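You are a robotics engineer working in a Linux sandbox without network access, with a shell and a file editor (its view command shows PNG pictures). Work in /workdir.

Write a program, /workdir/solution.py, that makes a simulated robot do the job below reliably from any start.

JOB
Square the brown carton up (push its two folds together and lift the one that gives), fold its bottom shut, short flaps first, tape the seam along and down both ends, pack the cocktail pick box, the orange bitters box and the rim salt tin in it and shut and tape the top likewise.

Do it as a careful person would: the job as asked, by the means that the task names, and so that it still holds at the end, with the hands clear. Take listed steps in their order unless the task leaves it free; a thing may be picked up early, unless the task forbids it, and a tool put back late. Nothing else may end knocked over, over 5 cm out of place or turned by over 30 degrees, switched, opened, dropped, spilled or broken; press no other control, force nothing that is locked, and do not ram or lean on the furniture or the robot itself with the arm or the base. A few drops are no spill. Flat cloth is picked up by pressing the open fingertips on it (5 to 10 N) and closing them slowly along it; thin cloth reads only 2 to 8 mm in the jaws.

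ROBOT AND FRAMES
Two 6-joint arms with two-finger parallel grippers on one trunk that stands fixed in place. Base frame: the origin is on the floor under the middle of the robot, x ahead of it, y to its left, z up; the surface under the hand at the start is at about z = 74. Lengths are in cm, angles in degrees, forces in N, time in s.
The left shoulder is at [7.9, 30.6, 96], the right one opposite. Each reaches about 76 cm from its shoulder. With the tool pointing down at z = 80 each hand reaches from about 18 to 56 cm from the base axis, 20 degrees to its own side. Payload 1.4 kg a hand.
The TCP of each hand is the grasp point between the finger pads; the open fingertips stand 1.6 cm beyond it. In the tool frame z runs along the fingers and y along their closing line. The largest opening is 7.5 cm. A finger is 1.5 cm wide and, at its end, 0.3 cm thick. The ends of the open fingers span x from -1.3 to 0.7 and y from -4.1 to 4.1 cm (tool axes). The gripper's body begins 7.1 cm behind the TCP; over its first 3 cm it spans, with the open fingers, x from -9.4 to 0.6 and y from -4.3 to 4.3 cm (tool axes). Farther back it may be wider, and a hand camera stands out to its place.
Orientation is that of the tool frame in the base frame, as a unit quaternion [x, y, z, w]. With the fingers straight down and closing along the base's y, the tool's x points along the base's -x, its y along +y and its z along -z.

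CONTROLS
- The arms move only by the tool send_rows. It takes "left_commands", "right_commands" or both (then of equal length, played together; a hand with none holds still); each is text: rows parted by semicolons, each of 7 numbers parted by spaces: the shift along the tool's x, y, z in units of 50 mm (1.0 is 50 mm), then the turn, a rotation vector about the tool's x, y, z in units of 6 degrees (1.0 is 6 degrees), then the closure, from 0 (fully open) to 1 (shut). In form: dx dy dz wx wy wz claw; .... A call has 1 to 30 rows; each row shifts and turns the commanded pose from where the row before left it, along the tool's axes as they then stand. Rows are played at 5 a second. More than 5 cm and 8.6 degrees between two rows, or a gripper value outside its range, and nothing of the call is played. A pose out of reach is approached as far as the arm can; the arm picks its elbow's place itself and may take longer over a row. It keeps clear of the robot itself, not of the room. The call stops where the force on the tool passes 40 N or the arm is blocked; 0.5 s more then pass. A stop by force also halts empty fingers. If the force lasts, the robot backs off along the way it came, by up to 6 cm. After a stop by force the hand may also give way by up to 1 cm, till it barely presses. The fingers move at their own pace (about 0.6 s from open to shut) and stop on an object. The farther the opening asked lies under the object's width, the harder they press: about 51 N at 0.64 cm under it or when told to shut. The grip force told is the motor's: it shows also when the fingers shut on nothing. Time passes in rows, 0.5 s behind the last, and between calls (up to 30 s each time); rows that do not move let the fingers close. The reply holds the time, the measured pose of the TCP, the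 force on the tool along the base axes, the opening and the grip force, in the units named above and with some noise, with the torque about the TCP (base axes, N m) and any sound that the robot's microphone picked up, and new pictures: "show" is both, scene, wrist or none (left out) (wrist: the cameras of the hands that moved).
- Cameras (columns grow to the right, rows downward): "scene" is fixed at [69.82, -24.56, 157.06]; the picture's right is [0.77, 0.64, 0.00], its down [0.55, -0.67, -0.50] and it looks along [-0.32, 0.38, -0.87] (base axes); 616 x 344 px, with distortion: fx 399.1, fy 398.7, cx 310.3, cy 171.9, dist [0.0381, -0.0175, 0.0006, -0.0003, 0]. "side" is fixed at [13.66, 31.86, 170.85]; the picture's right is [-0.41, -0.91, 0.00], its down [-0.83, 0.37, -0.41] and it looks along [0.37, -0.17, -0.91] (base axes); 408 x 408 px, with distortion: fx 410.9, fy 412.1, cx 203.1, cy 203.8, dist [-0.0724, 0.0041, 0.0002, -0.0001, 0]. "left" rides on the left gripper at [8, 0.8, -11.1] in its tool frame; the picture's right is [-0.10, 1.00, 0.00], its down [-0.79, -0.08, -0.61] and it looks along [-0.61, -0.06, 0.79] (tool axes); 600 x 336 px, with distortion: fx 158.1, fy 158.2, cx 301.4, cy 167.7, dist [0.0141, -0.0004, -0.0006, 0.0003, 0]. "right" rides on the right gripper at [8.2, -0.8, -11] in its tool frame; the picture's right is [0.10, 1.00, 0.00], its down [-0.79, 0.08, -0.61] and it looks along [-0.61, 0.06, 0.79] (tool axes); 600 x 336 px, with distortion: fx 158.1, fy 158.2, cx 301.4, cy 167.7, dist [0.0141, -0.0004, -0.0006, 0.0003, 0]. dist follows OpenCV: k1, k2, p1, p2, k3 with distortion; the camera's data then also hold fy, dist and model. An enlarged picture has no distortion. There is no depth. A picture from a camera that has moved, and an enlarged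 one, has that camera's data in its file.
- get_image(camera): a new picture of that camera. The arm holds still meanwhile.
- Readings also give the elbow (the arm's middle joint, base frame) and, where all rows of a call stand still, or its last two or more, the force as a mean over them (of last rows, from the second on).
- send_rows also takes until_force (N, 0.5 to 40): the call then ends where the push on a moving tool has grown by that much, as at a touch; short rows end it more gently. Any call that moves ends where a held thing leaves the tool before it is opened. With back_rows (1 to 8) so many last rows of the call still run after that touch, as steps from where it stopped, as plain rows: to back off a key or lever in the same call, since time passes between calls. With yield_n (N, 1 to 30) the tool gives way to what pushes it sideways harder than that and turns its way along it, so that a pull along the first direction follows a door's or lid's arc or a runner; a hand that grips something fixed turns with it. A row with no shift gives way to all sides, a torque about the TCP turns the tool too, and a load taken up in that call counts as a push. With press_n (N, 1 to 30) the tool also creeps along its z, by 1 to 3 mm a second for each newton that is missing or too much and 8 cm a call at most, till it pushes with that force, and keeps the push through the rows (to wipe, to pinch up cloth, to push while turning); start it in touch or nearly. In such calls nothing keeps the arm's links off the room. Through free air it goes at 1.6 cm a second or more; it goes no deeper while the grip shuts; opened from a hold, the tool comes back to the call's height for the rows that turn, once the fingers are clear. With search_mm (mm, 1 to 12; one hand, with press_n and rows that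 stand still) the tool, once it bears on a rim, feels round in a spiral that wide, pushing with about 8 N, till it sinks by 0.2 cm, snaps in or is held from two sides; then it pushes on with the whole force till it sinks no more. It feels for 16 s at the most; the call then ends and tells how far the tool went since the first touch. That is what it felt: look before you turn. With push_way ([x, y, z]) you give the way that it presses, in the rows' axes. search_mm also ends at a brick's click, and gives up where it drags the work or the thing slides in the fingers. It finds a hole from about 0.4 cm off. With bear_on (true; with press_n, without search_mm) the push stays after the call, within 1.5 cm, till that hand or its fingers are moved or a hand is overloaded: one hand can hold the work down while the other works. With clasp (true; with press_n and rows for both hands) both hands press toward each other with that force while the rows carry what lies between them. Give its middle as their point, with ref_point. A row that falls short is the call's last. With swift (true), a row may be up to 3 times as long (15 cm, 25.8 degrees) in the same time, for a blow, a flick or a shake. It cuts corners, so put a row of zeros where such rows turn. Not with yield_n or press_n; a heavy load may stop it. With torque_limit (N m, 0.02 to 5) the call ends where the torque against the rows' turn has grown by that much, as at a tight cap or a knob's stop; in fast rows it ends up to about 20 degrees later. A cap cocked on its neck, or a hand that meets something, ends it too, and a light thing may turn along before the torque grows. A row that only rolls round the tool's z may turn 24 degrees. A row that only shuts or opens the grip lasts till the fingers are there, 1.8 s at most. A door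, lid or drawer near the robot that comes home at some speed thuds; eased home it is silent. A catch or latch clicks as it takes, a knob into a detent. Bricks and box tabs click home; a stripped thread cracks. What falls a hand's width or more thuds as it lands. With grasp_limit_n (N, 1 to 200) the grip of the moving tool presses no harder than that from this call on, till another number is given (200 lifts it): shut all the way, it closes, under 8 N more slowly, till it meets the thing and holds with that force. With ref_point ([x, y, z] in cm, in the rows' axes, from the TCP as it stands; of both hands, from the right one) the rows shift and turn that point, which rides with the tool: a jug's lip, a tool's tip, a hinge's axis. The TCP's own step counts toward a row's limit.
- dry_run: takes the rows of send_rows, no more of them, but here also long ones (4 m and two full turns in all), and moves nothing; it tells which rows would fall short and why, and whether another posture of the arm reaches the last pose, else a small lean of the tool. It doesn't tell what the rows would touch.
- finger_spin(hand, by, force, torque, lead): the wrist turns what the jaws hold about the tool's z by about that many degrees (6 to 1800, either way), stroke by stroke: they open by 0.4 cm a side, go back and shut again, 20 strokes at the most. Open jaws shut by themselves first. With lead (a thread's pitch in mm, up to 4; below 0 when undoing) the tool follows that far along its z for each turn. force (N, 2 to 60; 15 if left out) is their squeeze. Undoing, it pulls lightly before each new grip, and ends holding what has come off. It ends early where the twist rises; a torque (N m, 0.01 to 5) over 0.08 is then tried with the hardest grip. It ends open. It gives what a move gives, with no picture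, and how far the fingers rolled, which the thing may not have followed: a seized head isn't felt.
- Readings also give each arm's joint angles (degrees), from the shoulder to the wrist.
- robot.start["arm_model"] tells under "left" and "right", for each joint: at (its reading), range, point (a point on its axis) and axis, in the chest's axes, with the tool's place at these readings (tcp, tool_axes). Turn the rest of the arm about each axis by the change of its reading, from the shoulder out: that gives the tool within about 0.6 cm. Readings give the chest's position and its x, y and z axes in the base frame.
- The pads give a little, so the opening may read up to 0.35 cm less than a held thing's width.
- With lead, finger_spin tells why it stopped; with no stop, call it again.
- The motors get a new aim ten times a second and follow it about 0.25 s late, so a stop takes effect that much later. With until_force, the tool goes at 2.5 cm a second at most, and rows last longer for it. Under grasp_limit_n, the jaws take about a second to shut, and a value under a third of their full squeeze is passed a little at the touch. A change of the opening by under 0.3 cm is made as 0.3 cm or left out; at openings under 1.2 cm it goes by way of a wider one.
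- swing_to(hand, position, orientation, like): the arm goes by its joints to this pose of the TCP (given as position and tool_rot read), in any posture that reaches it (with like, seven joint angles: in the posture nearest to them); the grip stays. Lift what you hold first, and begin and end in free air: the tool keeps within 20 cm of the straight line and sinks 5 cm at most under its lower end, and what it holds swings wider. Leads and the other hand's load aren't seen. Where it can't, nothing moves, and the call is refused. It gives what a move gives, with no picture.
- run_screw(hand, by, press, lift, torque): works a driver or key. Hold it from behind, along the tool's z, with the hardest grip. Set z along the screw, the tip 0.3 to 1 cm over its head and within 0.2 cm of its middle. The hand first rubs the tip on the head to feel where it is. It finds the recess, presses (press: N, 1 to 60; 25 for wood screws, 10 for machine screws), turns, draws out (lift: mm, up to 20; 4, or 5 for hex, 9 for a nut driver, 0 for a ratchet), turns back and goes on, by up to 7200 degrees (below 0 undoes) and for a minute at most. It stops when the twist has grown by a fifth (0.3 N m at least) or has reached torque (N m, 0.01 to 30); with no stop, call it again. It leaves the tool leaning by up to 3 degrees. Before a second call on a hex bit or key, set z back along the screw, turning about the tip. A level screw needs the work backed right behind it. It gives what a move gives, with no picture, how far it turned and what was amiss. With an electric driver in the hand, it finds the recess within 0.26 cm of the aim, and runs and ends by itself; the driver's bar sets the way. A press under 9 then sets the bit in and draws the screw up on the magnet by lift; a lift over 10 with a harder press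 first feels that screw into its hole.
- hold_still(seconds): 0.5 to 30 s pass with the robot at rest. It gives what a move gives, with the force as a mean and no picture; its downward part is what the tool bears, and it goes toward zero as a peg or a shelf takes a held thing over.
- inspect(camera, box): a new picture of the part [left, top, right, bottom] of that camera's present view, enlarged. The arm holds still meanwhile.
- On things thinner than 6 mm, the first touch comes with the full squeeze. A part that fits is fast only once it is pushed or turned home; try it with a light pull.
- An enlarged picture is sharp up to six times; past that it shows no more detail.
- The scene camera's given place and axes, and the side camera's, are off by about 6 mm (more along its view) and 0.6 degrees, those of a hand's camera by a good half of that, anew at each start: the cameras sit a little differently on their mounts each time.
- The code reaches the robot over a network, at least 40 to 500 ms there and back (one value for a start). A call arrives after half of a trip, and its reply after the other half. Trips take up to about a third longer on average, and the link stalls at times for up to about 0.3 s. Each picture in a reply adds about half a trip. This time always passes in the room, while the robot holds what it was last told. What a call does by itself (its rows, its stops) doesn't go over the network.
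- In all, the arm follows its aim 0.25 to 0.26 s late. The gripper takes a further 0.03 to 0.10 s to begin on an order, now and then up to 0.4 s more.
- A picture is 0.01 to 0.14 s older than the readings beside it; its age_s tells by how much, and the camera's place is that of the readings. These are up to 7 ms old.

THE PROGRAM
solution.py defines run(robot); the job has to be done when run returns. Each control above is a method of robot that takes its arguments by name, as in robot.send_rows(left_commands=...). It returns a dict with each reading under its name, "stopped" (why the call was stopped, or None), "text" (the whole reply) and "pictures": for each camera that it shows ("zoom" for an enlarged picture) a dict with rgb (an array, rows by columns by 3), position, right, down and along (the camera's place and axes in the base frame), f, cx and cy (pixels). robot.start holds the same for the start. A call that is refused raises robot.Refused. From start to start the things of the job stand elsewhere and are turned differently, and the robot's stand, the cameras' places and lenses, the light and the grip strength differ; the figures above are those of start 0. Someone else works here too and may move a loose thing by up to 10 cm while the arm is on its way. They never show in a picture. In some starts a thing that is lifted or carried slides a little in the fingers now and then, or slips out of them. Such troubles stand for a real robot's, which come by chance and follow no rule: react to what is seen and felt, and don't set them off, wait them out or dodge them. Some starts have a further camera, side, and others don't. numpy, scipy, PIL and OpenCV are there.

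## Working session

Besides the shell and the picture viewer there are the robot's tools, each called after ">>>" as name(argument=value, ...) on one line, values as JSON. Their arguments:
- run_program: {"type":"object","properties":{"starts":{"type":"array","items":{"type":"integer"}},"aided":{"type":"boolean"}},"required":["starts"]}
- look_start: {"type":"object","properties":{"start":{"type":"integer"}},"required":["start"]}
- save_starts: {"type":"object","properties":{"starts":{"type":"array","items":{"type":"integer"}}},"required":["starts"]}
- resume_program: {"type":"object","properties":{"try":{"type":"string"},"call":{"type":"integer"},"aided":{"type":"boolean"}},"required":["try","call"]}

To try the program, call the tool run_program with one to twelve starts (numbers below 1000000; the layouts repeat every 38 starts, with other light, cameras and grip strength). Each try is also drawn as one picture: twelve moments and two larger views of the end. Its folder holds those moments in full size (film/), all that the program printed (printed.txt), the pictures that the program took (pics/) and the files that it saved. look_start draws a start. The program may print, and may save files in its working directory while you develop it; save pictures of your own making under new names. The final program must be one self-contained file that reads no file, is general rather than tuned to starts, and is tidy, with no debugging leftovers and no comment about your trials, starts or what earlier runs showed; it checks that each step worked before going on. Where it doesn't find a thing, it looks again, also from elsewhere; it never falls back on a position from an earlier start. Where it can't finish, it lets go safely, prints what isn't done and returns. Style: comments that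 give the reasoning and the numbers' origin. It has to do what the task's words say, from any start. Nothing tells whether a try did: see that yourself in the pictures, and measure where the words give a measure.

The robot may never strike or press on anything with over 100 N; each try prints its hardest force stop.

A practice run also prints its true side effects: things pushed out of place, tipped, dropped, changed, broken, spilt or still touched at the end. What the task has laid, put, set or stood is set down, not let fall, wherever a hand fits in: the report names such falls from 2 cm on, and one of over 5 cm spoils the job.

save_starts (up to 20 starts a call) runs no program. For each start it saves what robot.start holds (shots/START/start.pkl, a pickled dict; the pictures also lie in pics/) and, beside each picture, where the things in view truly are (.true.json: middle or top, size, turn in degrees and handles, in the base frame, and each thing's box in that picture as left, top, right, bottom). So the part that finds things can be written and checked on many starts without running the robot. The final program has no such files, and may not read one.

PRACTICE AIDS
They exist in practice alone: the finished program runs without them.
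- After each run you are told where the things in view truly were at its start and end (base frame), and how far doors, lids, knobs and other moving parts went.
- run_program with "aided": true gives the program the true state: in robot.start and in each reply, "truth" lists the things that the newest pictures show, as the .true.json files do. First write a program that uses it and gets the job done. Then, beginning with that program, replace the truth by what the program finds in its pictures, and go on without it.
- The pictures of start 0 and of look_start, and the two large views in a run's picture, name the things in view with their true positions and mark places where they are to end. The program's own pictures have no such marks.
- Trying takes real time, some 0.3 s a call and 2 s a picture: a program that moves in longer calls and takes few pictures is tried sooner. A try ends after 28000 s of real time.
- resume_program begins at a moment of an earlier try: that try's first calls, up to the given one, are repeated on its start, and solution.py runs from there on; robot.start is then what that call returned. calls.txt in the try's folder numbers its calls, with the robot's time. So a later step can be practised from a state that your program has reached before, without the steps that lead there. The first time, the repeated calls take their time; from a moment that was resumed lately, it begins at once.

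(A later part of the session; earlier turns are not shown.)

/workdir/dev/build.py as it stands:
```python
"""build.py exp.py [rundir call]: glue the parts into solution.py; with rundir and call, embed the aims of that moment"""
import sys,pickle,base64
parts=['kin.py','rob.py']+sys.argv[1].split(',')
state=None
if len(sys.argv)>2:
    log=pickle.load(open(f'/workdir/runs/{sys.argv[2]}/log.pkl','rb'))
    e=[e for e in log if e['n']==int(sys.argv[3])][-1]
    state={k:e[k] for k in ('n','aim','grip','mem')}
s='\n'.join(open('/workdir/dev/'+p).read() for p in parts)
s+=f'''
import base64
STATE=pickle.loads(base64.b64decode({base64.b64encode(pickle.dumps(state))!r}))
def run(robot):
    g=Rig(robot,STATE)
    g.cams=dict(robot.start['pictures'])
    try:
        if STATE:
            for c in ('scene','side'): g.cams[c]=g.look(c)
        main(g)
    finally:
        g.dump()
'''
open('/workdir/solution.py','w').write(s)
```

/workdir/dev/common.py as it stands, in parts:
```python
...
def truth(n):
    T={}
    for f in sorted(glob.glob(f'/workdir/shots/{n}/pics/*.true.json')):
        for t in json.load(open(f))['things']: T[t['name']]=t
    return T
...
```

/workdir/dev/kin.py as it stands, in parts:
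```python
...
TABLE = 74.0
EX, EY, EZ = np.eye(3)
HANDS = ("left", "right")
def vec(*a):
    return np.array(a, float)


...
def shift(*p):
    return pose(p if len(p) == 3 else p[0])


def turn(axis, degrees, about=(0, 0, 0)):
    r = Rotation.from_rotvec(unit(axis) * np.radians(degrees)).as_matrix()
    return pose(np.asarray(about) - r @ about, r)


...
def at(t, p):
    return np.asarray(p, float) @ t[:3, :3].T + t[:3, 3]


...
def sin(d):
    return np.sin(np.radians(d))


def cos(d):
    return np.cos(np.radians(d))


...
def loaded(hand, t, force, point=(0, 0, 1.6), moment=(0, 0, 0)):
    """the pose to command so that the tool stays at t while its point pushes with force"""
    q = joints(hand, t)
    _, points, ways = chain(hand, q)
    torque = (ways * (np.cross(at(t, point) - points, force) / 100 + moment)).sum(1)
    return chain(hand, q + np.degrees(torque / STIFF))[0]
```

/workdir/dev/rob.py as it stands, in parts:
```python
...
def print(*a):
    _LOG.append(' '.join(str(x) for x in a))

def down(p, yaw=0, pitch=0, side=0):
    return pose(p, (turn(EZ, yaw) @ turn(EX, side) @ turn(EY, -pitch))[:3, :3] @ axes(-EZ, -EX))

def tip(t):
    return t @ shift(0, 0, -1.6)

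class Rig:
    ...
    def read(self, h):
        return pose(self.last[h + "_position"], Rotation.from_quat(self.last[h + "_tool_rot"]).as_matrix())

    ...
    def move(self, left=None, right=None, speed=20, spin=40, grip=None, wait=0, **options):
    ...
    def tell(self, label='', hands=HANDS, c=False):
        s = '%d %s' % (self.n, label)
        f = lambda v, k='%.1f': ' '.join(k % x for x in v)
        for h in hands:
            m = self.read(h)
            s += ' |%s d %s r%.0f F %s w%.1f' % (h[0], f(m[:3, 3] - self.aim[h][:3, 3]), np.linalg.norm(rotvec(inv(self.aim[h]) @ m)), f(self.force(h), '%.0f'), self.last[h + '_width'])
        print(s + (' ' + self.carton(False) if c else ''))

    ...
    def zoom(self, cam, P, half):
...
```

>>> resume_program(try="018_start21", call=67, aided=true)

```text
start 21: the program ran to its end; ended at 162 s after 16 calls; force stops 0; side effects: carton is still touched; carton back is still touched; carton back bottom is still touched; picture: runs/019_start21/film.png
truly, at the start (base frame, cm): brown carton middle [34.8, 12.3, 74.2], turned -90.0 degrees; cocktail pick box middle [43.9, 40.0, 76.0], turned -80.0 degrees; brown carton inside top [30.3, 12.3, 81.8], turned -90.0 degrees; orange bitters box middle [52.8, 41.5, 76.9], turned -80.0 degrees; rim salt tin middle [34.7, 38.4, 76.8], turned -80.0 degrees; brown carton back bottom flap middle [25.9, -2.7, 75.1], turned to 0.0 degrees (shut 90.0, open 0.0); brown carton back wall middle [34.8, -2.7, 75.1], turned to 178.0 degrees (shut 90.0, open 0.0); brown carton front bottom flap middle [25.9, 12.3, 74.2], turned to 0.0 degrees (shut 90.0, open 0.0); brown carton left bottom flap middle [26.3, 15.3, 74.8], turned to 0.0 degrees (shut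 90.0, open 0.0); brown carton left wall middle [34.8, 15.3, 74.8], turned to 2.0 degrees (shut 90.0, open 0.0); brown carton back top flap middle [43.7, -2.7, 75.1], turned to 0.0 degrees (shut 90.0, open 0.0); brown carton front top flap middle [43.7, 12.3, 74.2], turned to 0.0 degrees (shut 90.0, open 0.0); brown carton left top flap middle [43.3, 15.3, 74.8], turned to 0.0 degrees (shut 90.0, open 0.0); red tape gun middle [37.3, -28.9, 77.8], turned 0.0 degrees; tape gun board middle [37.8, -29.2, 74.4], turned -90.0 degrees; gift board middle [43.4, 39.9, 74.4], turned -80.0 degrees
truly, at the end (base frame, cm): brown carton middle [30.0, 3.0, 86.6], turned -70.0 degrees; cocktail pick box middle [43.9, 40.0, 76.0], turned -80.0 degrees; brown carton inside top [37.1, 5.6, 91.2], turned -70.0 degrees; orange bitters box middle [52.8, 41.5, 76.9], turned -80.0 degrees; rim salt tin middle [34.7, 38.4, 76.8], turned -80.0 degrees; brown carton back bottom flap middle [43.8, 7.9, 95.8], turned to 7.2 degrees (shut 90.0, open 0.0); brown carton back wall middle [44.5, 8.2, 87.0], turned to 90.2 degrees (shut 90.0, open 0.0); brown carton front bottom flap middle [29.9, 3.0, 95.5], turned to 1.5 degrees (shut 90.0, open 0.0); brown carton front top flap middle [29.6, 2.8, 77.7], turned to -10.4 degrees (shut 90.0, open 0.0); brown carton right bottom flap middle [39.5, -1.2, 92.8], turned to 69.1 degrees (shut 90.0, open 0.0); brown carton left bottom flap middle [34.7, 12.3, 92.9], turned to 67.0 degrees (shut 90.0, open 0.0); brown carton left wall middle [33.6, 15.6, 86.8], turned to 89.8 degrees (shut 90.0, open 0.0); brown carton right wall middle [40.9, -4.5, 86.8], turned to 89.8 degrees (shut 90.0, open 0.0); brown carton back top flap middle [44.6, 8.2, 78.1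], turned to 0.8 degrees (shut 90.0, open 0.0); brown carton left top flap middle [33.8, 15.7, 78.3], turned to -0.0 degrees (shut 90.0, open 0.0); brown carton right top flap middle [41.1, -4.4, 78.3], turned to 0.0 degrees (shut 90.0, open 0.0)
truly, parts that move: brown carton back bottom flap turns from 90 (shut) to 0 (open) degrees: 0 at the start, 0 to 7.3 on the way, 7.2 at the end; brown carton back wall turns from 90 (shut) to 0 (open) degrees: 178 at the start, 88.5 to 178 on the way, 90.2 at the end; brown carton front bottom flap turns from 90 (shut) to 0 (open) degrees: 0 at the start, -0.2 to 6.6 on the way, 1.5 at the end; brown carton left bottom flap turns from 90 (shut) to 0 (open) degrees: 0 at the start, 0 to 120.3 on the way, 67 at the end; brown carton left wall turns from 90 (shut) to 0 (open) degrees: 2 at the start, 2 to 91.5 on the way, 89.8 at the end; brown carton back top flap turns from 90 (shut) to 0 (open) degrees: 0 at the start, -1.2 to 11.2 on the way, 0.8 at the end; brown carton front top flap turns from 90 (shut) to 0 (open) degrees: 0 at the start, -10.4 to 5.3 on the way, -10.4 at the end; brown carton left top flap turns from 90 (shut) to 0 (open) degrees: 0 at the start, 0 to 0 on the way, -0 at the end
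```

```bash
cd /workdir/dev; ./F zoom 2 1 99 0.8
```

```text
/workdir/runs/019_start21
70  |l d -0.1 0.0 -0.1 r1 F 2 1 -0 w0.0 |r d 0.0 0.1 0.4 r1 F 0 -0 1 w0.0 |C 28.0 5.3 86.6 y -91.0 t 90 W 88.9 b 0 69 0 0 t 0 0 1 0
71  |l d 0.2 -0.7 0.4 r3 F -2 2 2 w0.0 |r d -0.0 -0.1 0.1 r1 F -0 -2 1 w0.0 |C 27.6 4.9 86.6 y -89.0 t 90 W 87.2 b 120 69 0 0 t 0 0 1 0
72  |l d 0.3 -0.0 0.0 r1 F 1 -0 -1 w0.0 |r d 0.1 -0.1 0.2 r1 F -0 -0 1 w0.0 |C 27.6 5.5 86.6 y -90.0 t 90 W 87.4 b 67 69 0 0 t 0 0 1 0
73  |l d 0.3 0.0 0.3 r1 F -3 1 -1 w0.0 |r d 0.1 -0.1 0.2 r0 F -1 -2 1 w0.0 |C 27.6 5.5 86.6 y -90.0 t 90 W 87.4 b 67 69 0 0 t 0 0 1 0
74  |l d 1.3 -0.4 0.6 r3 F 7 -1 3 w0.0 |r d -0.2 0.1 0.0 r1 F -2 -1 2 w0.0 |C 27.0 5.2 86.6 y -92.0 t 90 W 89.4 b 67 69 0 6 t 0 0 1 0
75  |l d 2.6 -0.6 0.9 r7 F 10 0 7 w0.0 |r d -0.9 0.7 -0.1 r4 F -7 0 0 w0.0 |C 26.2 4.7 86.6 y -90.0 t 90 W 89.8 b 67 69 0 7 t 0 0 4 0
77  |l d 3.4 -0.9 1.7 r9 F 12 1 10 w0.0 |r d -1.5 0.8 -0.5 r6 F -10 0 1 w0.0 |C 25.5 4.7 86.6 y -89.0 t 90 W 89.8 b 67 69 2 7 t 0 0 5 -1
79  |l d 1.0 -0.2 0.4 r3 F 0 -0 -1 w0.0 |r d -0.2 0.2 -0.3 r2 F -2 0 -2 w0.0 |C 24.2 5.1 86.8 y -82.0 t 90 W 89.5 b 67 69 5 2 t 0 0 2 -1
80  |l d 4.1 0.3 0.2 r11 F 12 5 4 w0.0 |r d -2.5 -0.2 -2.2 r9 F -15 -4 4 w0.0 |C 28.4 3.0 86.8 y -72.0 t 91 W 89.8 b 67 69 7 7 t 0 0 1 11
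81  |l d 5.3 0.3 0.6 r13 F 16 8 8 w0.0 |r d -3.0 -0.8 -3.2 r12 F -16 -5 1 w0.0 |C 30.0 3.0 86.6 y -70.0 t 89 W 89.8 b 67 69 2 7 t 0 0 -10 1
4
```

View /workdir/view/p.png

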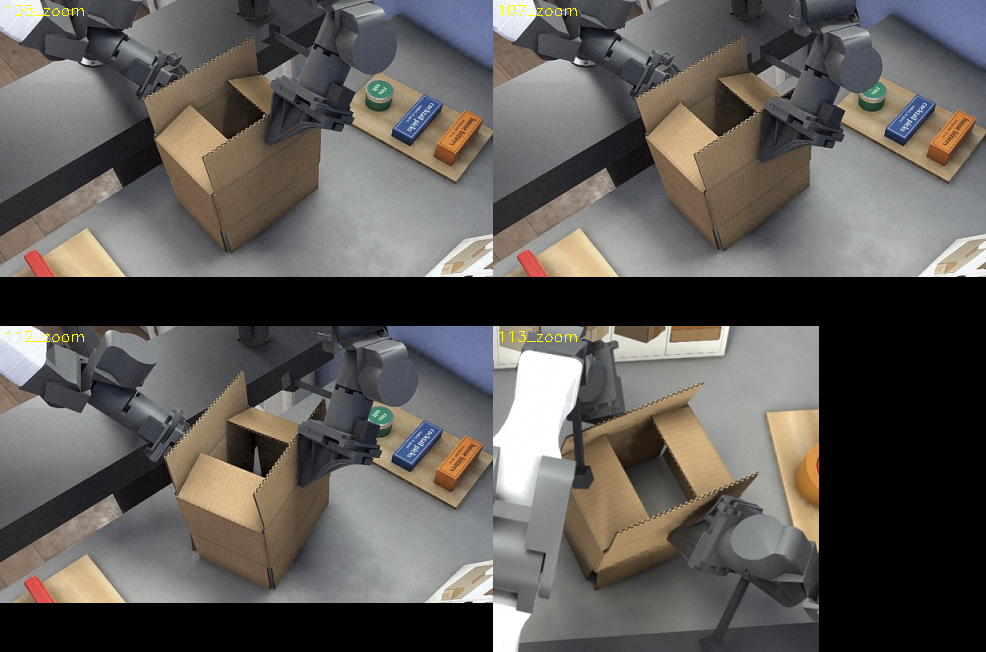

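```bash
cd /workdir/dev
cat > e10.py <<'E'
def main(g):
    C = shift(35.3, 5.2, 91.3) @ turn(EZ, -1)
    def go(*ps, **k):
        g.move(left=[p['left'] for p in ps], right=[p['right'] for p in ps], **k); g.tell(c=1)
    def both(y, z, t=0):
        return dict(left=C @ tip(down((-4.3, y, z), side=-t)), right=C @ tip(down((-4.3, -y, z), side=t)))
    G = lambda w: dict(grip={h: 1 - w / 7.5 for h in HANDS})
    go(both(8.4, 4), **G(5.8))
    go(both(8.4, -1), speed=5)
    go(both(8.7, -2.5), speed=4, **G(5))
    g.zoom('scene', (35, 5, 92), 22)
    go(both(9.2, -3.5), speed=4, wait=1, **G(4))
    go(both(9.5, -4.2), speed=4, wait=1, **G(3.2))
    go(both(9.8, -4.6), speed=4, wait=1, **G(2.4))
    go(both(10.1, -4.8), speed=4, wait=1, **G(1.8))
    g.zoom('scene', (35, 5, 92), 22)
    go(both(9.2, -3.5), speed=4, wait=1, **G(4))
    go(both(8.4, 4), **G(5.8))
    g.zoom('scene', (35, 5, 92), 22); g.zoom('side', (35, 5, 92), 22)
E
python3 build.py e10.py 019_start21 72
```

```text
(no output)
```

>>> resume_program(try="019_start21", call=72, aided=true)

```text
start 21: the program ran to its end; ended at 156 s after 15 calls; force stops 0; side effects: none; picture: runs/020_start21/film.png
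truly, at the start (base frame, cm): brown carton middle [34.8, 12.3, 74.2], turned -90.0 degrees; cocktail pick box middle [43.9, 40.0, 76.0], turned -80.0 degrees; brown carton inside top [30.3, 12.3, 81.8], turned -90.0 degrees; orange bitters box middle [52.8, 41.5, 76.9], turned -80.0 degrees; rim salt tin middle [34.7, 38.4, 76.8], turned -80.0 degrees; brown carton back bottom flap middle [25.9, -2.7, 75.1], turned to 0.0 degrees (shut 90.0, open 0.0); brown carton back wall middle [34.8, -2.7, 75.1], turned to 178.0 degrees (shut 90.0, open 0.0); brown carton front bottom flap middle [25.9, 12.3, 74.2], turned to 0.0 degrees (shut 90.0, open 0.0); brown carton left bottom flap middle [26.3, 15.3, 74.8], turned to 0.0 degrees (shut 90.0, open 0.0); brown carton left wall middle [34.8, 15.3, 74.8], turned to 2.0 degrees (shut 90.0, open 0.0); brown carton back top flap middle [43.7, -2.7, 75.1], turned to 0.0 degrees (shut 90.0, open 0.0); brown carton front top flap middle [43.7, 12.3, 74.2], turned to 0.0 degrees (shut 90.0, open 0.0); brown carton left top flap middle [43.3, 15.3, 74.8], turned to 0.0 degrees (shut 90.0, open 0.0); red tape gun middle [37.3, -28.9, 77.8], turned 0.0 degrees; tape gun board middle [37.8, -29.2, 74.4], turned -90.0 degrees; gift board middle [43.4, 39.9, 74.4], turned -80.0 degrees
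truly, at the end (base frame, cm): brown carton middle [27.3, 8.7, 86.6], turned -92.0 degrees; cocktail pick box middle [43.9, 40.0, 76.0], turned -80.0 degrees; brown carton inside top [35.0, 8.4, 91.1], turned -92.0 degrees; orange bitters box middle [52.8, 41.5, 76.9], turned -80.0 degrees; rim salt tin middle [34.7, 38.4, 76.8], turned -80.0 degrees; brown carton front bottom flap middle [27.3, 8.7, 95.5], turned to -0.2 degrees (shut 90.0, open 0.0); brown carton left bottom flap middle [35.2, 15.0, 91.3], turned to 89.9 degrees (shut 90.0, open 0.0); brown carton right bottom flap middle [34.8, 1.3, 91.2], turned to 92.3 degrees (shut 90.0, open 0.0); brown carton right wall middle [34.6, -2.5, 86.6], turned to 88.0 degrees (shut 90.0, open 0.0); brown carton left wall middle [35.5, 18.8, 86.6], turned to 88.0 degrees (shut 90.0, open 0.0); brown carton back bottom flap middle [42.7, 7.6, 95.5], turned to -0.0 degrees (shut 90.0, open 0.0); brown carton back wall middle [42.7, 7.6, 86.6], turned to 92.0 degrees (shut 90.0, open 0.0); brown carton right top flap middle [34.6, -2.5, 78.2], turned to 0.0 degrees (shut 90.0, open 0.0); brown carton left top flap middle [35.5, 18.8, 78.2], turned to -0.0 degrees (shut 90.0, open 0.0); brown carton front top flap middle [27.4, 8.7, 77.8], turned to 0.6 degrees (shut 90.0, open 0.0); brown carton back top flap middle [42.7, 7.6, 77.8], turned to 0.2 degrees (shut 90.0, open 0.0)
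truly, parts that move: brown carton back bottom flap turns from 90 (shut) to 0 (open) degrees: 0 at the start, 0 to 0 on the way, -0 at the end; brown carton back wall turns from 90 (shut) to 0 (open) degrees: 178 at the start, 90.9 to 178 on the way, 92 at the end; brown carton front bottom flap turns from 90 (shut) to 0 (open) degrees: 0 at the start, -0.2 to 0 on the way, -0.2 at the end; brown carton left bottom flap turns from 90 (shut) to 0 (open) degrees: 0 at the start, 0 to 156.5 on the way, 89.9 at the end; brown carton left wall turns from 90 (shut) to 0 (open) degrees: 2 at the start, 2 to 89.1 on the way, 88 at the end; brown carton back top flap turns from 90 (shut) to 0 (open) degrees: 0 at the start, -0.5 to 0.2 on the way, 0.2 at the end; brown carton front top flap turns from 90 (shut) to 0 (open) degrees: 0 at the start, 0 to 1.2 on the way, 0.6 at the end; brown carton left top flap turns from 90 (shut) to 0 (open) degrees: 0 at the start, 0 to 0 on the way, -0 at the end
```

```bash
cd /workdir/dev; ./F zoom 2 0 99 0.8
```

```text
/workdir/runs/020_start21
75  |l d 0.3 -0.3 0.1 r1 F 1 -0 0 w5.8 |r d 0.1 0.1 0.2 r1 F -3 -3 -2 w5.8 |C 27.1 8.3 86.6 y -93.0 t 90 W 87.3 b 67 69 0 0 t 0 0 1 0
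76  |l d 0.1 -0.4 0.5 r1 F 0 1 6 w5.8 |r d 0.1 0.1 0.4 r1 F 0 -1 5 w5.8 |C 27.1 8.3 86.6 y -93.0 t 90 W 87.4 b 104 104 0 0 t 0 0 1 0
77  |l d 0.1 -0.5 0.4 r1 F -0 -2 5 w5.0 |r d 0.1 0.3 0.6 r1 F -1 1 4 w5.0 |C 27.0 8.1 86.6 y -93.0 t 90 W 87.6 b 136 128 0 0 t 0 0 1 0
79  |l d 0.1 -0.6 0.2 r2 F 2 -2 4 w4.0 |r d 0.2 0.7 0.3 r2 F 2 3 4 w4.0 |C 27.1 7.8 86.6 y -93.0 t 90 W 88.1 b 148 144 0 0 t 0 0 1 0
80  |l d 0.1 -0.7 0.4 r2 F 0 -2 4 w3.2 |r d 0.2 0.8 0.3 r2 F 1 3 4 w3.2 |C 27.1 7.5 86.6 y -92.0 t 90 W 88.4 b 152 153 0 0 t 0 0 1 0
81  |l d 0.1 -0.8 0.3 r2 F -2 -3 2 w2.4 |r d 0.3 0.9 0.4 r2 F 1 4 2 w2.4 |C 27.1 7.3 86.6 y -92.0 t 90 W 88.5 b 154 159 0 0 t 0 0 1 0
82  |l d 0.2 -0.9 0.3 r2 F -1 -2 3 w1.8 |r d 0.3 1.0 0.3 r3 F -0 4 1 w1.9 |C 27.2 7.1 86.6 y -92.0 t 90 W 88.4 b 156 164 0 0 t 0 0 1 0
84  |l d 0.3 -0.9 0.1 r3 F -1 -2 -0 w4.0 |r d 0.4 0.9 0.3 r3 F -2 0 0 w4.0 |C 27.4 8.0 86.6 y -92.0 t 90 W 88.3 b 143 144 0 0 t 0 0 1 0
85  |l d 0.2 -0.3 0.0 r2 F -0 1 -1 w5.8 |r d -0.3 0.1 0.1 r1 F -1 -1 -2 w5.8 |C 27.3 8.7 86.6 y -92.0 t 90 W 88.0 b 90 93 0 0 t 0 0 1 0
4
```

View /workdir/view/p.png

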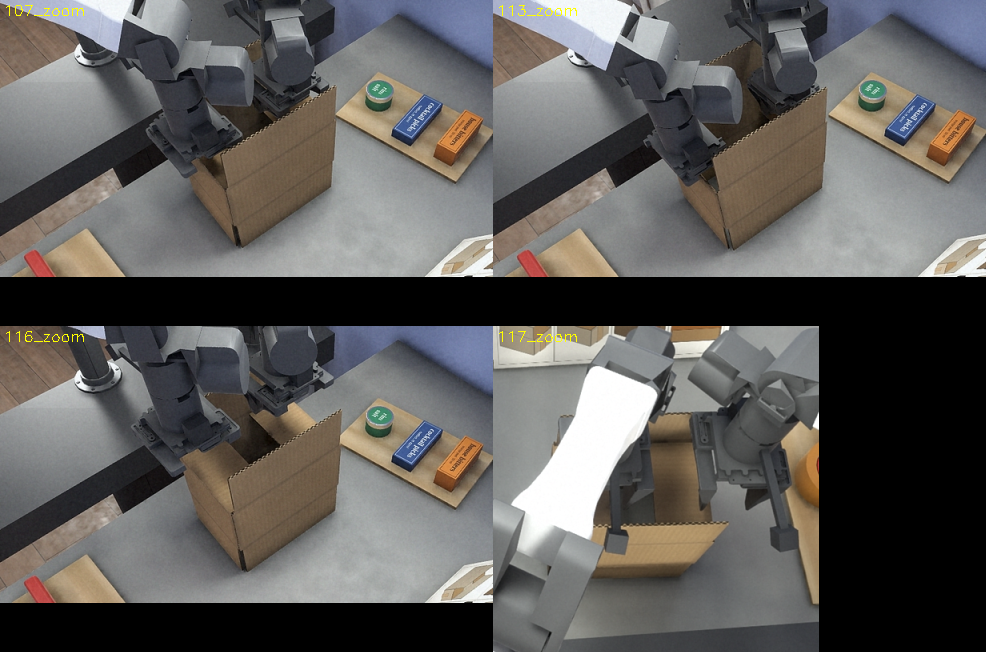

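```bash
cd /workdir/dev
cat > e9.py <<'E'
def main(g):
    C = shift(35.0, 8.15, 91.65) @ turn(EZ, -2)
    def arc(a, h, r=5.7, gap=.2):
        return h - r * sin(a) + gap * cos(a), r * cos(a) + gap * sin(a)
    def go(*ps, **k):
        g.move(left=[p['left'] for p in ps], right=[p['right'] for p in ps], **k); g.tell(c=1)
    Lt = lambda *p, pitch=0: C @ tip(down(p, side=-40, pitch=pitch))
    Rt = lambda *p, pitch=0: C @ tip(down(p, side=40, pitch=pitch))
    go(dict(left=Lt(-4, 14, 5), right=Rt(-4, -14, 4)), grip=dict(left=1, right=1))
    go(dict(left=Lt(0, 14, 5), right=Rt(-10, -14, -1, pitch=55)), dict(left=Lt(10, 14, 5.5), right=Rt(-10, 0, -1, pitch=55)), dict(left=Lt(10, 0, 5.5), right=Rt(-8.4, 0, -1, pitch=55)))
    def back(a):
        x, z = arc(a, 7.7, 6)
        return dict(left=Lt(x + .6, 0, z), right=Rt(-8.4, 0, -1, pitch=55))
    go(*[back(a) for a in (0, 15, 30)], speed=5)
    go(*[back(a) for a in (45, 60)], speed=5)
    g.zoom('scene', (35, 5, 92), 22)
    go(*[back(a) for a in (75, 90, 100)], speed=5, wait=10)
    g.zoom('scene', (35, 5, 92), 22)
    def front(a, **k):
        x, z = arc(a, 7.7, 6, **k)
        return dict(left=back(100)['left'], right=Rt(-x - .5, -1.5, z + .3, pitch=55))
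    go(front(0, gap=2))
    go(*[front(a) for a in (0, 15, 30, 45)], speed=5)
    go(*[front(a) for a in (60, 75, 90, 100)], speed=5, wait=10)
    g.zoom('scene', (35, 5, 92), 22); g.zoom('side', (35, 5, 92), 22)
E
python3 build.py e9.py 020_start21 87
```

```text
(no output)
```

>>> resume_program(try="020_start21", call=87, aided=true)

```text
start 21: the program ran to its end; ended at 178 s after 14 calls; force stops 0; side effects: carton back is still touched; carton front bottom is still touched; picture: runs/021_start21/film.png
truly, at the start (base frame, cm): brown carton middle [34.8, 12.3, 74.2], turned -90.0 degrees; cocktail pick box middle [43.9, 40.0, 76.0], turned -80.0 degrees; brown carton inside top [30.3, 12.3, 81.8], turned -90.0 degrees; orange bitters box middle [52.8, 41.5, 76.9], turned -80.0 degrees; rim salt tin middle [34.7, 38.4, 76.8], turned -80.0 degrees; brown carton back bottom flap middle [25.9, -2.7, 75.1], turned to 0.0 degrees (shut 90.0, open 0.0); brown carton back wall middle [34.8, -2.7, 75.1], turned to 178.0 degrees (shut 90.0, open 0.0); brown carton front bottom flap middle [25.9, 12.3, 74.2], turned to 0.0 degrees (shut 90.0, open 0.0); brown carton left bottom flap middle [26.3, 15.3, 74.8], turned to 0.0 degrees (shut 90.0, open 0.0); brown carton left wall middle [34.8, 15.3, 74.8], turned to 2.0 degrees (shut 90.0, open 0.0); brown carton back top flap middle [43.7, -2.7, 75.1], turned to 0.0 degrees (shut 90.0, open 0.0); brown carton front top flap middle [43.7, 12.3, 74.2], turned to 0.0 degrees (shut 90.0, open 0.0); brown carton left top flap middle [43.3, 15.3, 74.8], turned to 0.0 degrees (shut 90.0, open 0.0); red tape gun middle [37.3, -28.9, 77.8], turned 0.0 degrees; tape gun board middle [37.8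, -29.2, 74.4], turned -90.0 degrees; gift board middle [43.4, 39.9, 74.4], turned -80.0 degrees
truly, at the end (base frame, cm): brown carton middle [22.1, 7.2, 86.6], turned -86.0 degrees; cocktail pick box middle [43.9, 40.0, 76.0], turned -80.0 degrees; brown carton inside top [29.7, 7.8, 91.1], turned -86.0 degrees; orange bitters box middle [52.8, 41.5, 76.9], turned -80.0 degrees; rim salt tin middle [34.7, 38.4, 76.8], turned -80.0 degrees; brown carton back bottom flap middle [37.3, 7.8, 95.5], turned to 1.5 degrees (shut 90.0, open 0.0); brown carton back wall middle [37.4, 7.8, 86.6], turned to 92.4 degrees (shut 90.0, open 0.0); brown carton front bottom flap middle [25.7, 7.5, 92.7], turned to 74.8 degrees (shut 90.0, open 0.0); brown carton right bottom flap middle [30.4, 0.7, 91.2], turned to 92.2 degrees (shut 90.0, open 0.0); brown carton left bottom flap middle [29.1, 14.4, 91.3], turned to 89.8 degrees (shut 90.0, open 0.0); brown carton right wall middle [30.6, -3.1, 86.6], turned to 87.6 degrees (shut 90.0, open 0.0); brown carton left wall middle [28.9, 18.2, 86.6], turned to 87.6 degrees (shut 90.0, open 0.0); brown carton back top flap middle [37.5, 7.8, 77.8], turned to -1.7 degrees (shut 90.0, open 0.0); brown carton front top flap middle [22.4, 7.3, 77.8], turned to 4.8 degrees (shut 90.0, open 0.0); brown carton right top flap middle [30.6, -3.1, 78.1], turned to 0.0 degrees (shut 90.0, open 0.0); brown carton left top flap middle [28.9, 18.2, 78.1], turned to -0.0 degrees (shut 90.0, open 0.0)
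truly, parts that move: brown carton back bottom flap turns from 90 (shut) to 0 (open) degrees: 0 at the start, 0 to 14.2 on the way, 1.5 at the end; brown carton back wall turns from 90 (shut) to 0 (open) degrees: 178 at the start, 91.5 to 178 on the way, 92.4 at the end; brown carton front bottom flap turns from 90 (shut) to 0 (open) degrees: 0 at the start, -0.2 to 74.8 on the way, 74.8 at the end; brown carton left bottom flap turns from 90 (shut) to 0 (open) degrees: 0 at the start, 0 to 156.5 on the way, 89.8 at the end; brown carton left wall turns from 90 (shut) to 0 (open) degrees: 2 at the start, 2 to 88.5 on the way, 87.6 at the end; brown carton back top flap turns from 90 (shut) to 0 (open) degrees: 0 at the start, -2.8 to 0.2 on the way, -1.7 at the end; brown carton front top flap turns from 90 (shut) to 0 (open) degrees: 0 at the start, 0 to 4.8 on the way, 4.8 at the end; brown carton left top flap turns from 90 (shut) to 0 (open) degrees: 0 at the start, 0 to 0 on the way, -0 at the end
```

```bash
cd /workdir/dev; ./F zoom 2 1 99 0.8
```

```text
/workdir/runs/021_start21
90  |l d 0.2 -0.2 -0.0 r1 F -3 -1 -1 w0.0 |r d 0.2 -0.1 0.2 r0 F 1 1 1 w0.0 |C 27.3 8.7 86.6 y -92.0 t 90 W 88.0 b 90 92 0 0 t 0 0 1 0
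  ! margin left [  4.33  43.24  53.1   88.93 -39.71   8.23]
91  |l d 0.1 -0.4 0.5 r1 F -2 2 0 w0.0 |r d 0.1 -0.1 0.3 r0 F -0 -3 1 w0.0 |C 27.3 8.7 86.6 y -92.0 t 90 W 88.0 b 90 92 0 0 t 0 0 1 0
92  |l d 1.2 -0.2 0.3 r3 F 7 -0 1 w0.0 |r d -0.2 0.2 0.2 r1 F -3 -2 -1 w0.0 |C 26.4 8.7 86.6 y -92.0 t 89 W 87.4 b 90 92 0 6 t 0 0 1 0
93  |l d 2.5 -0.5 0.8 r7 F 9 0 5 w0.0 |r d -0.6 0.4 0.1 r3 F -4 -2 1 w0.0 |C 25.8 8.9 86.6 y -93.0 t 90 W 87.4 b 90 92 0 12 t 0 0 2 0
95  |l d 3.5 -0.8 1.3 r10 F 9 1 8 w0.0 |r d -1.0 0.6 -0.0 r4 F -7 -2 -1 w0.0 |C 25.4 8.8 86.6 y -93.0 t 90 W 87.4 b 90 92 2 14 t 0 0 4 -2
97  |l d 1.8 -0.6 0.8 r5 F 3 0 4 w0.0 |r d -0.6 0.3 -0.1 r2 F -2 0 -1 w0.0 |C 23.2 7.4 86.6 y -86.0 t 90 W 87.4 b 90 92 6 4 t 0 0 2 -3
98  |l d 1.9 -0.6 0.8 r5 F 4 -0 4 w0.0 |r d -0.7 0.7 0.1 r3 F -5 1 2 w0.0 |C 23.3 7.4 86.6 y -86.0 t 90 W 87.4 b 90 92 52 4 t 0 0 1 -2
99  |l d 0.8 -0.3 0.6 r2 F 0 0 2 w0.0 |r d 0.6 0.9 1.9 r5 F 0 1 4 w0.0 |C 22.1 7.2 86.6 y -86.0 t 90 W 87.6 b 90 92 75 2 t 0 0 5 -2
4
```

View /workdir/view/p.png

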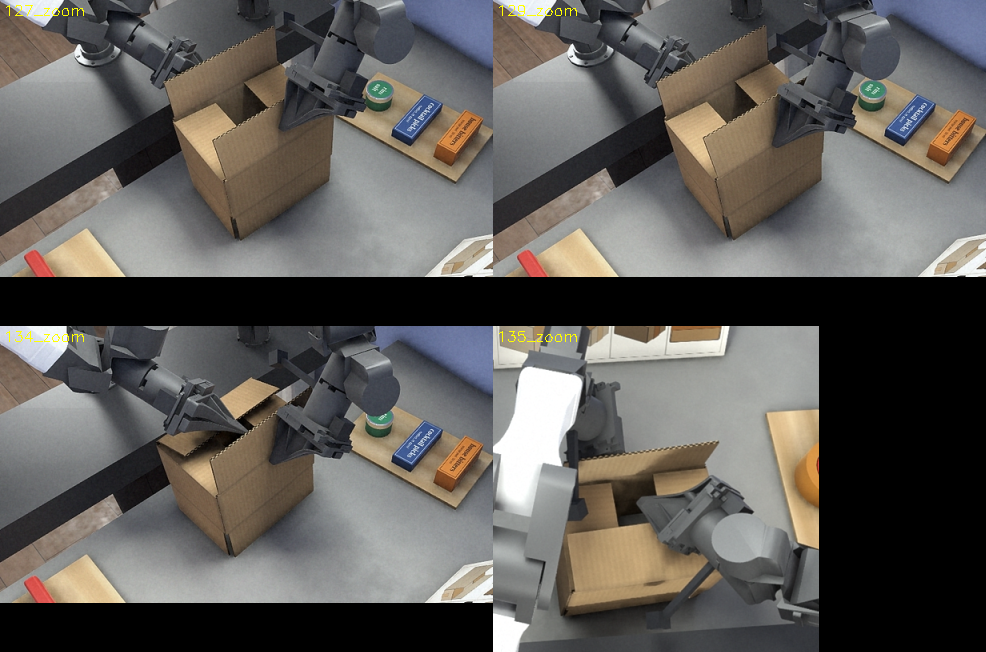

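```bash
cd /workdir/dev; cat > e9.py <<'E'
def main(g):
    C = shift(35.0, 8.15, 91.65) @ turn(EZ, -2)
    def arc(a, h, r=5.7, gap=.2):
        return h - r * sin(a) + gap * cos(a), r * cos(a) + gap * sin(a)
    def go(*ps, **k):
        g.move(left=[p['left'] for p in ps], right=[p['right'] for p in ps], **k); g.tell(c=1)
    Lt = lambda *p, pitch=0, f=(0, 0, 0): loaded('left', C @ tip(down(p, side=-45, pitch=pitch)), C[:3, :3] @ vec(*f))
    Rt = lambda *p, pitch=0, f=(0, 0, 0): loaded('right', C @ tip(down(p, side=40, pitch=pitch)), C[:3, :3] @ vec(*f))
    def back(a, f=5):
        x, z = arc(a, 7.7, 6)
        return dict(left=Lt(x + .6, 0, z, f=(-f * cos(a), 0, -f * sin(a))), right=Rt(-8.2, 0, -1, pitch=55, f=(f * cos(a), 0, 0)))
    for a in (0, 15, 30, 45, 60, 75): go(back(a), speed=5)
    go(back(90), speed=5, wait=15)
    g.zoom('scene', (35, 5, 92), 22)
    go(back(70, 0), back(45, 0))
    def front(a, f=5, **k):
        x, z = arc(a, 7.7, 6, **k)
        return dict(left=Lt(8.5, 0, -1.5, f=(-f * cos(a), 0, 0)), right=Rt(-x - .3, 0, z + .3, pitch=55, f=(f * cos(a), 0, -f * sin(a))))
    go(dict(left=Lt(10, 0, 4), right=Rt(-10, 0, 0, pitch=55)), dict(left=Lt(10, 0, -1.5), right=Rt(-10, 0, 6, pitch=55)), front(0, 0, gap=1))
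    for a in (0, 15, 30, 45, 60, 75): go(front(a), speed=5)
    go(front(90), speed=5, wait=15)
    go(front(70, 0), front(45, 0))
    g.zoom('scene', (35, 5, 92), 22); g.zoom('side', (35, 5, 92), 22)
E
python3 build.py e9.py 021_start21 91
```

```text
(no output)
```

>>> resume_program(try="021_start21", call=91, aided=true)

```text
start 21: the program ran to its end; ended at 189 s after 22 calls; force stops 0; side effects: carton front bottom is still touched; carton back is still touched; picture: runs/022_start21/film.png
truly, at the start (base frame, cm): brown carton middle [34.8, 12.3, 74.2], turned -90.0 degrees; cocktail pick box middle [43.9, 40.0, 76.0], turned -80.0 degrees; brown carton inside top [30.3, 12.3, 81.8], turned -90.0 degrees; orange bitters box middle [52.8, 41.5, 76.9], turned -80.0 degrees; rim salt tin middle [34.7, 38.4, 76.8], turned -80.0 degrees; brown carton back bottom flap middle [25.9, -2.7, 75.1], turned to 0.0 degrees (shut 90.0, open 0.0); brown carton back wall middle [34.8, -2.7, 75.1], turned to 178.0 degrees (shut 90.0, open 0.0); brown carton front bottom flap middle [25.9, 12.3, 74.2], turned to 0.0 degrees (shut 90.0, open 0.0); brown carton left bottom flap middle [26.3, 15.3, 74.8], turned to 0.0 degrees (shut 90.0, open 0.0); brown carton left wall middle [34.8, 15.3, 74.8], turned to 2.0 degrees (shut 90.0, open 0.0); brown carton back top flap middle [43.7, -2.7, 75.1], turned to 0.0 degrees (shut 90.0, open 0.0); brown carton front top flap middle [43.7, 12.3, 74.2], turned to 0.0 degrees (shut 90.0, open 0.0); brown carton left top flap middle [43.3, 15.3, 74.8], turned to 0.0 degrees (shut 90.0, open 0.0); red tape gun middle [37.3, -28.9, 77.8], turned 0.0 degrees; tape gun board middle [37.8, -29.2, 74.4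], turned -90.0 degrees; gift board middle [43.4, 39.9, 74.4], turned -80.0 degrees
truly, at the end (base frame, cm): brown carton middle [29.2, 8.8, 87.8], turned -91.0 degrees; cocktail pick box middle [43.9, 40.0, 76.0], turned -80.0 degrees; brown carton inside top [37.2, 8.7, 91.6], turned -91.0 degrees; orange bitters box middle [52.8, 41.5, 76.9], turned -80.0 degrees; rim salt tin middle [34.7, 38.4, 76.8], turned -80.0 degrees; brown carton front bottom flap middle [30.3, 8.8, 96.6], turned to 5.3 degrees (shut 90.0, open 0.0); brown carton back bottom flap middle [42.2, 8.0, 94.3], turned to 50.1 degrees (shut 90.0, open 0.0); brown carton back wall middle [44.5, 8.0, 86.6], turned to 92.6 degrees (shut 90.0, open 0.0); brown carton left bottom flap middle [37.1, 15.2, 91.9], turned to 90.0 degrees (shut 90.0, open 0.0); brown carton right bottom flap middle [37.3, 1.5, 91.7], turned to 92.0 degrees (shut 90.0, open 0.0); brown carton back top flap middle [43.5, 8.0, 77.7], turned to 3.7 degrees (shut 90.0, open 0.0); brown carton left wall middle [37.0, 19.1, 87.2], turned to 87.4 degrees (shut 90.0, open 0.0); brown carton right wall middle [36.7, -2.3, 87.2], turned to 87.4 degrees (shut 90.0, open 0.0); brown carton front top flap middle [28.5, 8.8, 79.0], turned to 1.3 degrees (shut 90.0, open 0.0); brown carton left top flap middle [36.3, 19.1, 78.7], turned to -0.0 degrees (shut 90.0, open 0.0); brown carton right top flap middle [36.0, -2.3, 78.7], turned to 0.0 degrees (shut 90.0, open 0.0)
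truly, parts that move: brown carton back bottom flap turns from 90 (shut) to 0 (open) degrees: 0 at the start, 0 to 90.3 on the way, 50.1 at the end; brown carton back wall turns from 90 (shut) to 0 (open) degrees: 178 at the start, 92 to 178 on the way, 92.6 at the end; brown carton front bottom flap turns from 90 (shut) to 0 (open) degrees: 0 at the start, -0.2 to 14.3 on the way, 5.3 at the end; brown carton left bottom flap turns from 90 (shut) to 0 (open) degrees: 0 at the start, 0 to 90.1 on the way, 90 at the end; brown carton left wall turns from 90 (shut) to 0 (open) degrees: 2 at the start, 2 to 88 on the way, 87.4 at the end; brown carton back top flap turns from 90 (shut) to 0 (open) degrees: 0 at the start, 0 to 13.3 on the way, 3.7 at the end; brown carton front top flap turns from 90 (shut) to 0 (open) degrees: 0 at the start, 0 to 5.7 on the way, 1.3 at the end; brown carton left top flap turns from 90 (shut) to 0 (open) degrees: 0 at the start, 0 to 0 on the way, -0 at the end
```

```bash
cd /workdir/dev; ./F zoom 3 0 99 0.7
```

```text
/workdir/runs/022_start21
94  |l d 1.1 -0.0 0.1 r3 F -0 0 -1 w0.0 |r d -0.4 0.2 0.1 r2 F -3 0 -1 w0.0 |C 27.4 8.7 86.6 y -91.0 t 89 W 87.4 b 90 92 0 6 t 0 0 0 0
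95  |l d 1.7 -0.3 0.3 r4 F 8 0 3 w0.0 |r d -0.5 0.2 0.0 r2 F -5 -2 0 w0.0 |C 27.3 8.7 86.6 y -91.0 t 89 W 87.4 b 90 92 0 11 t 0 0 1 0
96  |l d 2.1 -0.4 0.6 r6 F 10 1 5 w0.0 |r d -0.6 0.3 -0.1 r2 F -4 -1 2 w0.0 |C 27.0 8.7 86.6 y -91.0 t 90 W 87.4 b 90 92 0 20 t 0 0 4 0
97  |l d 2.0 -0.6 0.8 r6 F 8 2 6 w0.0 |r d -0.6 0.4 -0.0 r2 F -3 0 0 w0.0 |C 26.8 8.7 86.6 y -91.0 t 90 W 87.4 b 90 92 0 33 t 0 0 6 0
98  |l d 1.4 -0.7 1.1 r4 F 5 0 5 w0.0 |r d -0.4 0.4 0.1 r2 F -2 -1 -0 w0.0 |C 26.8 8.7 86.6 y -91.0 t 90 W 87.4 b 90 92 0 54 t 0 0 6 0
99  |l d 0.9 -0.8 1.1 r4 F 4 1 5 w0.0 |r d -0.2 0.2 0.1 r1 F 0 -0 1 w0.0 |C 26.8 8.7 86.6 y -91.0 t 90 W 87.4 b 90 92 0 75 t 0 0 6 0
100  |l d 0.5 -0.8 1.4 r4 F 4 3 9 w0.0 |r d -0.0 0.1 0.3 r0 F 0 -0 -1 w0.0 |C 26.8 8.7 86.6 y -91.0 t 90 W 87.4 b 90 92 0 90 t 0 0 6 0
102  |l d 0.1 -0.2 0.5 r1 F -3 1 -1 w0.0 |r d -0.0 0.1 0.3 r0 F -0 0 -1 w0.0 |C 26.8 8.6 86.6 y -91.0 t 90 W 87.4 b 90 92 0 50 t 0 0 2 0
103  |l d 0.1 -0.2 0.3 r1 F 5 -0 0 w0.0 |r d 0.0 0.1 -0.0 r0 F 0 1 -2 w0.0 |C 26.8 8.6 86.6 y -91.0 t 90 W 87.4 b 90 92 0 50 t 0 0 2 0
104  |l d 0.8 -0.1 0.2 r2 F 3 1 -1 w0.0 |r d -0.3 0.2 0.0 r1 F -1 -2 1 w0.0 |C 26.0 7.7 88.1 y -87.0 t 96 W 87.4 b 90 92 2 50 t 0 0 2 0
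105  |l d 1.2 -0.2 0.1 r3 F 4 0 -2 w0.0 |r d -0.4 0.3 0.3 r1 F -5 -2 1 w0.0 |C 26.2 7.3 90.1 y -86.0 t 104 W 87.4 b 90 92 5 50 t 0 0 2 0
106  |l d 1.9 0.1 -0.3 r5 F 4 0 -2 w0.0 |r d -0.6 0.7 0.5 r3 F -7 0 4 w0.0 |C 27.0 7.8 90.3 y -86.0 t 106 W 87.4 b 90 92 8 50 t 0 0 2 0
107  |l d 2.6 0.1 -0.4 r7 F 10 1 -3 w0.0 |r d -0.5 1.1 1.1 r4 F -8 -2 7 w0.0 |C 28.1 8.2 90.0 y -88.0 t 105 W 87.4 b 90 92 10 50 t 0 0 2 7
108  |l d 2.9 0.1 -0.4 r8 F 9 0 -3 w0.0 |r d -0.6 2.0 1.9 r7 F -10 -1 9 w0.0 |C 28.9 9.2 89.0 y -91.0 t 101 W 87.4 b 90 92 14 50 t 0 0 2 13
109  |l d 3.3 0.0 0.0 r9 F 11 -0 1 w0.0 |r d -1.3 1.9 1.0 r7 F -11 -0 5 w0.0 |C 29.8 9.1 88.3 y -91.0 t 98 W 87.4 b 90 92 1 50 t 0 0 1 12
110  |l d 3.0 -0.0 0.3 r8 F 9 1 3 w0.0 |r d -1.5 1.0 -0.2 r5 F -8 -0 1 w0.0 |C 30.1 8.8 87.9 y -91.0 t 96 W 87.4 b 90 92 1 50 t 0 0 1 9
111  |l d 2.1 -0.1 0.4 r5 F 7 2 4 w0.0 |r d -0.6 0.7 -0.3 r3 F -3 0 -1 w0.0 |C 29.2 8.8 87.8 y -91.0 t 95 W 87.4 b 90 92 5 50 t 0 0 1 4
3
```

View /workdir/view/p.png

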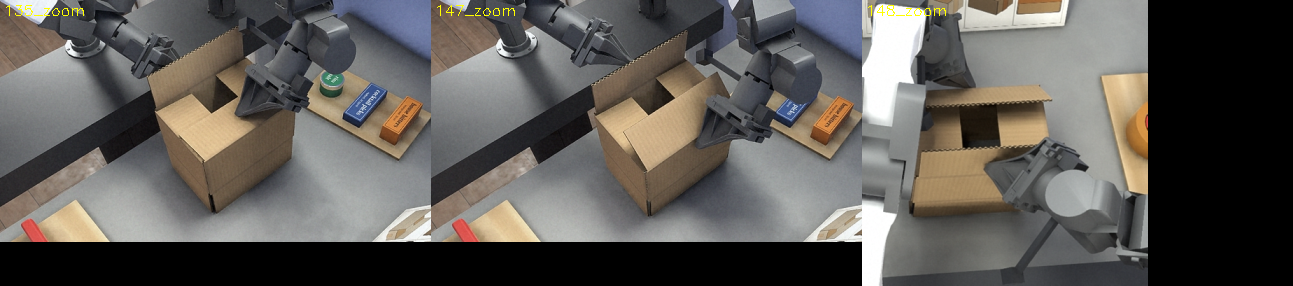

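```bash
cd /workdir/dev; cat > e11.py <<'E'
def main(g):
    c = g.truth['brown carton']
    def go(*ps, **k):
        g.move(left=[p['left'] for p in ps], right=[p['right'] for p in ps], **k); g.tell(c=1)
        print('      tips', [at(g.read(h), (0, 0, 1.6)) for h in HANDS])
    for name, (yaw, pitch, side) in dict(a=(0, 0, 35), b=(60, 60, 0)).items():
        c = g.truth['brown carton']
        C = shift(c['centre'][0], c['centre'][1] + .15, TABLE) @ turn(EZ, c['yaw'] + 90)
        def pinch(z, gap, f, fz):
            w = C[:3, 1]
            return dict(left=loaded('left', C @ tip(down((0, 10.85 + gap, z), -yaw, pitch, -side)), -f * w - fz * EZ),
                        right=loaded('right', C @ tip(down((0, -10.85 - gap, z), yaw, pitch, side)), f * w - fz * EZ))
        print(name)
        go(pinch(12, 3, 0, 0)); go(pinch(11, .3, 10, 0), speed=4, spin=15)
        for fz in (2, 4, 6, 8, 10, 13):
            go(pinch(11, .3, 10, fz), wait=5)
        go(pinch(11, 3, 0, 0))
E
python3 build.py e11.py 012_start21 30
```

```text
(no output)
```

>>> resume_program(try="012_start21", call=30, aided=true)

```text
start 21: the program ran to its end; ended at 78 s after 20 calls; force stops 0; side effects: none; picture: runs/023_start21/film.png
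truly, at the start (base frame, cm): brown carton middle [34.8, 12.3, 74.2], turned -90.0 degrees; cocktail pick box middle [43.9, 40.0, 76.0], turned -80.0 degrees; brown carton inside top [30.3, 12.3, 81.8], turned -90.0 degrees; orange bitters box middle [52.8, 41.5, 76.9], turned -80.0 degrees; rim salt tin middle [34.7, 38.4, 76.8], turned -80.0 degrees; brown carton back bottom flap middle [25.9, -2.7, 75.1], turned to 0.0 degrees (shut 90.0, open 0.0); brown carton back wall middle [34.8, -2.7, 75.1], turned to 178.0 degrees (shut 90.0, open 0.0); brown carton front bottom flap middle [25.9, 12.3, 74.2], turned to 0.0 degrees (shut 90.0, open 0.0); brown carton left bottom flap middle [26.3, 15.3, 74.8], turned to 0.0 degrees (shut 90.0, open 0.0); brown carton left wall middle [34.8, 15.3, 74.8], turned to 2.0 degrees (shut 90.0, open 0.0); brown carton back top flap middle [43.7, -2.7, 75.1], turned to 0.0 degrees (shut 90.0, open 0.0); brown carton front top flap middle [43.7, 12.3, 74.2], turned to 0.0 degrees (shut 90.0, open 0.0); brown carton left top flap middle [43.3, 15.3, 74.8], turned to 0.0 degrees (shut 90.0, open 0.0); red tape gun middle [37.3, -28.9, 77.8], turned 0.0 degrees; tape gun board middle [37.8, -29.2, 74.4], turned -90.0 degrees; gift board middle [43.4, 39.9, 74.4], turned -80.0 degrees
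truly, at the end (base frame, cm): brown carton middle [35.3, 10.5, 74.2], turned -91.0 degrees; cocktail pick box middle [43.9, 40.0, 76.0], turned -80.0 degrees; orange bitters box middle [52.8, 41.5, 76.9], turned -80.0 degrees; rim salt tin middle [34.7, 38.4, 76.8], turned -80.0 degrees; brown carton right wall middle [35.1, 0.0, 81.9], turned to 91.3 degrees (shut 90.0, open 0.0); brown carton left wall middle [35.6, 21.4, 81.9], turned to 91.3 degrees (shut 90.0, open 0.0); brown carton right bottom flap middle [26.6, 0.2, 81.9], turned to -0.0 degrees (shut 90.0, open 0.0); brown carton right top flap middle [43.6, -0.2, 81.9], turned to -0.0 degrees (shut 90.0, open 0.0); brown carton left bottom flap middle [27.1, 21.6, 81.9], turned to 0.0 degrees (shut 90.0, open 0.0); brown carton left top flap middle [44.1, 21.2, 81.9], turned to 0.0 degrees (shut 90.0, open 0.0); brown carton back wall middle [35.4, 10.9, 89.5], turned to 88.7 degrees (shut 90.0, open 0.0); brown carton back bottom flap middle [26.5, 11.1, 89.5], turned to 0.0 degrees (shut 90.0, open 0.0); brown carton back top flap middle [44.2, 10.7, 89.5], turned to 0.0 degrees (shut 90.0, open 0.0); gift board middle [43.4, 39.9, 74.4], turned -80.0 degrees; brown carton front bottom flap middle [26.5, 10.7, 74.2], turned to 0.0 degrees (shut 90.0, open 0.0); brown carton front top flap middle [44.2, 10.3, 74.2], turned to 0.0 degrees (shut 90.0, open 0.0)
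truly, parts that move: brown carton back bottom flap turns from 90 (shut) to 0 (open) degrees: 0 at the start, 0 to 0 on the way, 0 at the end; brown carton back wall turns from 90 (shut) to 0 (open) degrees: 178 at the start, 78.9 to 178 on the way, 88.7 at the end; brown carton front bottom flap turns from 90 (shut) to 0 (open) degrees: 0 at the start, 0 to 0 on the way, 0 at the end; brown carton left bottom flap turns from 90 (shut) to 0 (open) degrees: 0 at the start, 0 to 0 on the way, 0 at the end; brown carton left wall turns from 90 (shut) to 0 (open) degrees: 2 at the start, 2 to 101.1 on the way, 91.3 at the end; brown carton back top flap turns from 90 (shut) to 0 (open) degrees: 0 at the start, 0 to 0 on the way, 0 at the end; brown carton front top flap turns from 90 (shut) to 0 (open) degrees: 0 at the start, 0 to 0 on the way, 0 at the end; brown carton left top flap turns from 90 (shut) to 0 (open) degrees: 0 at the start, 0 to 0 on the way, 0 at the end
```

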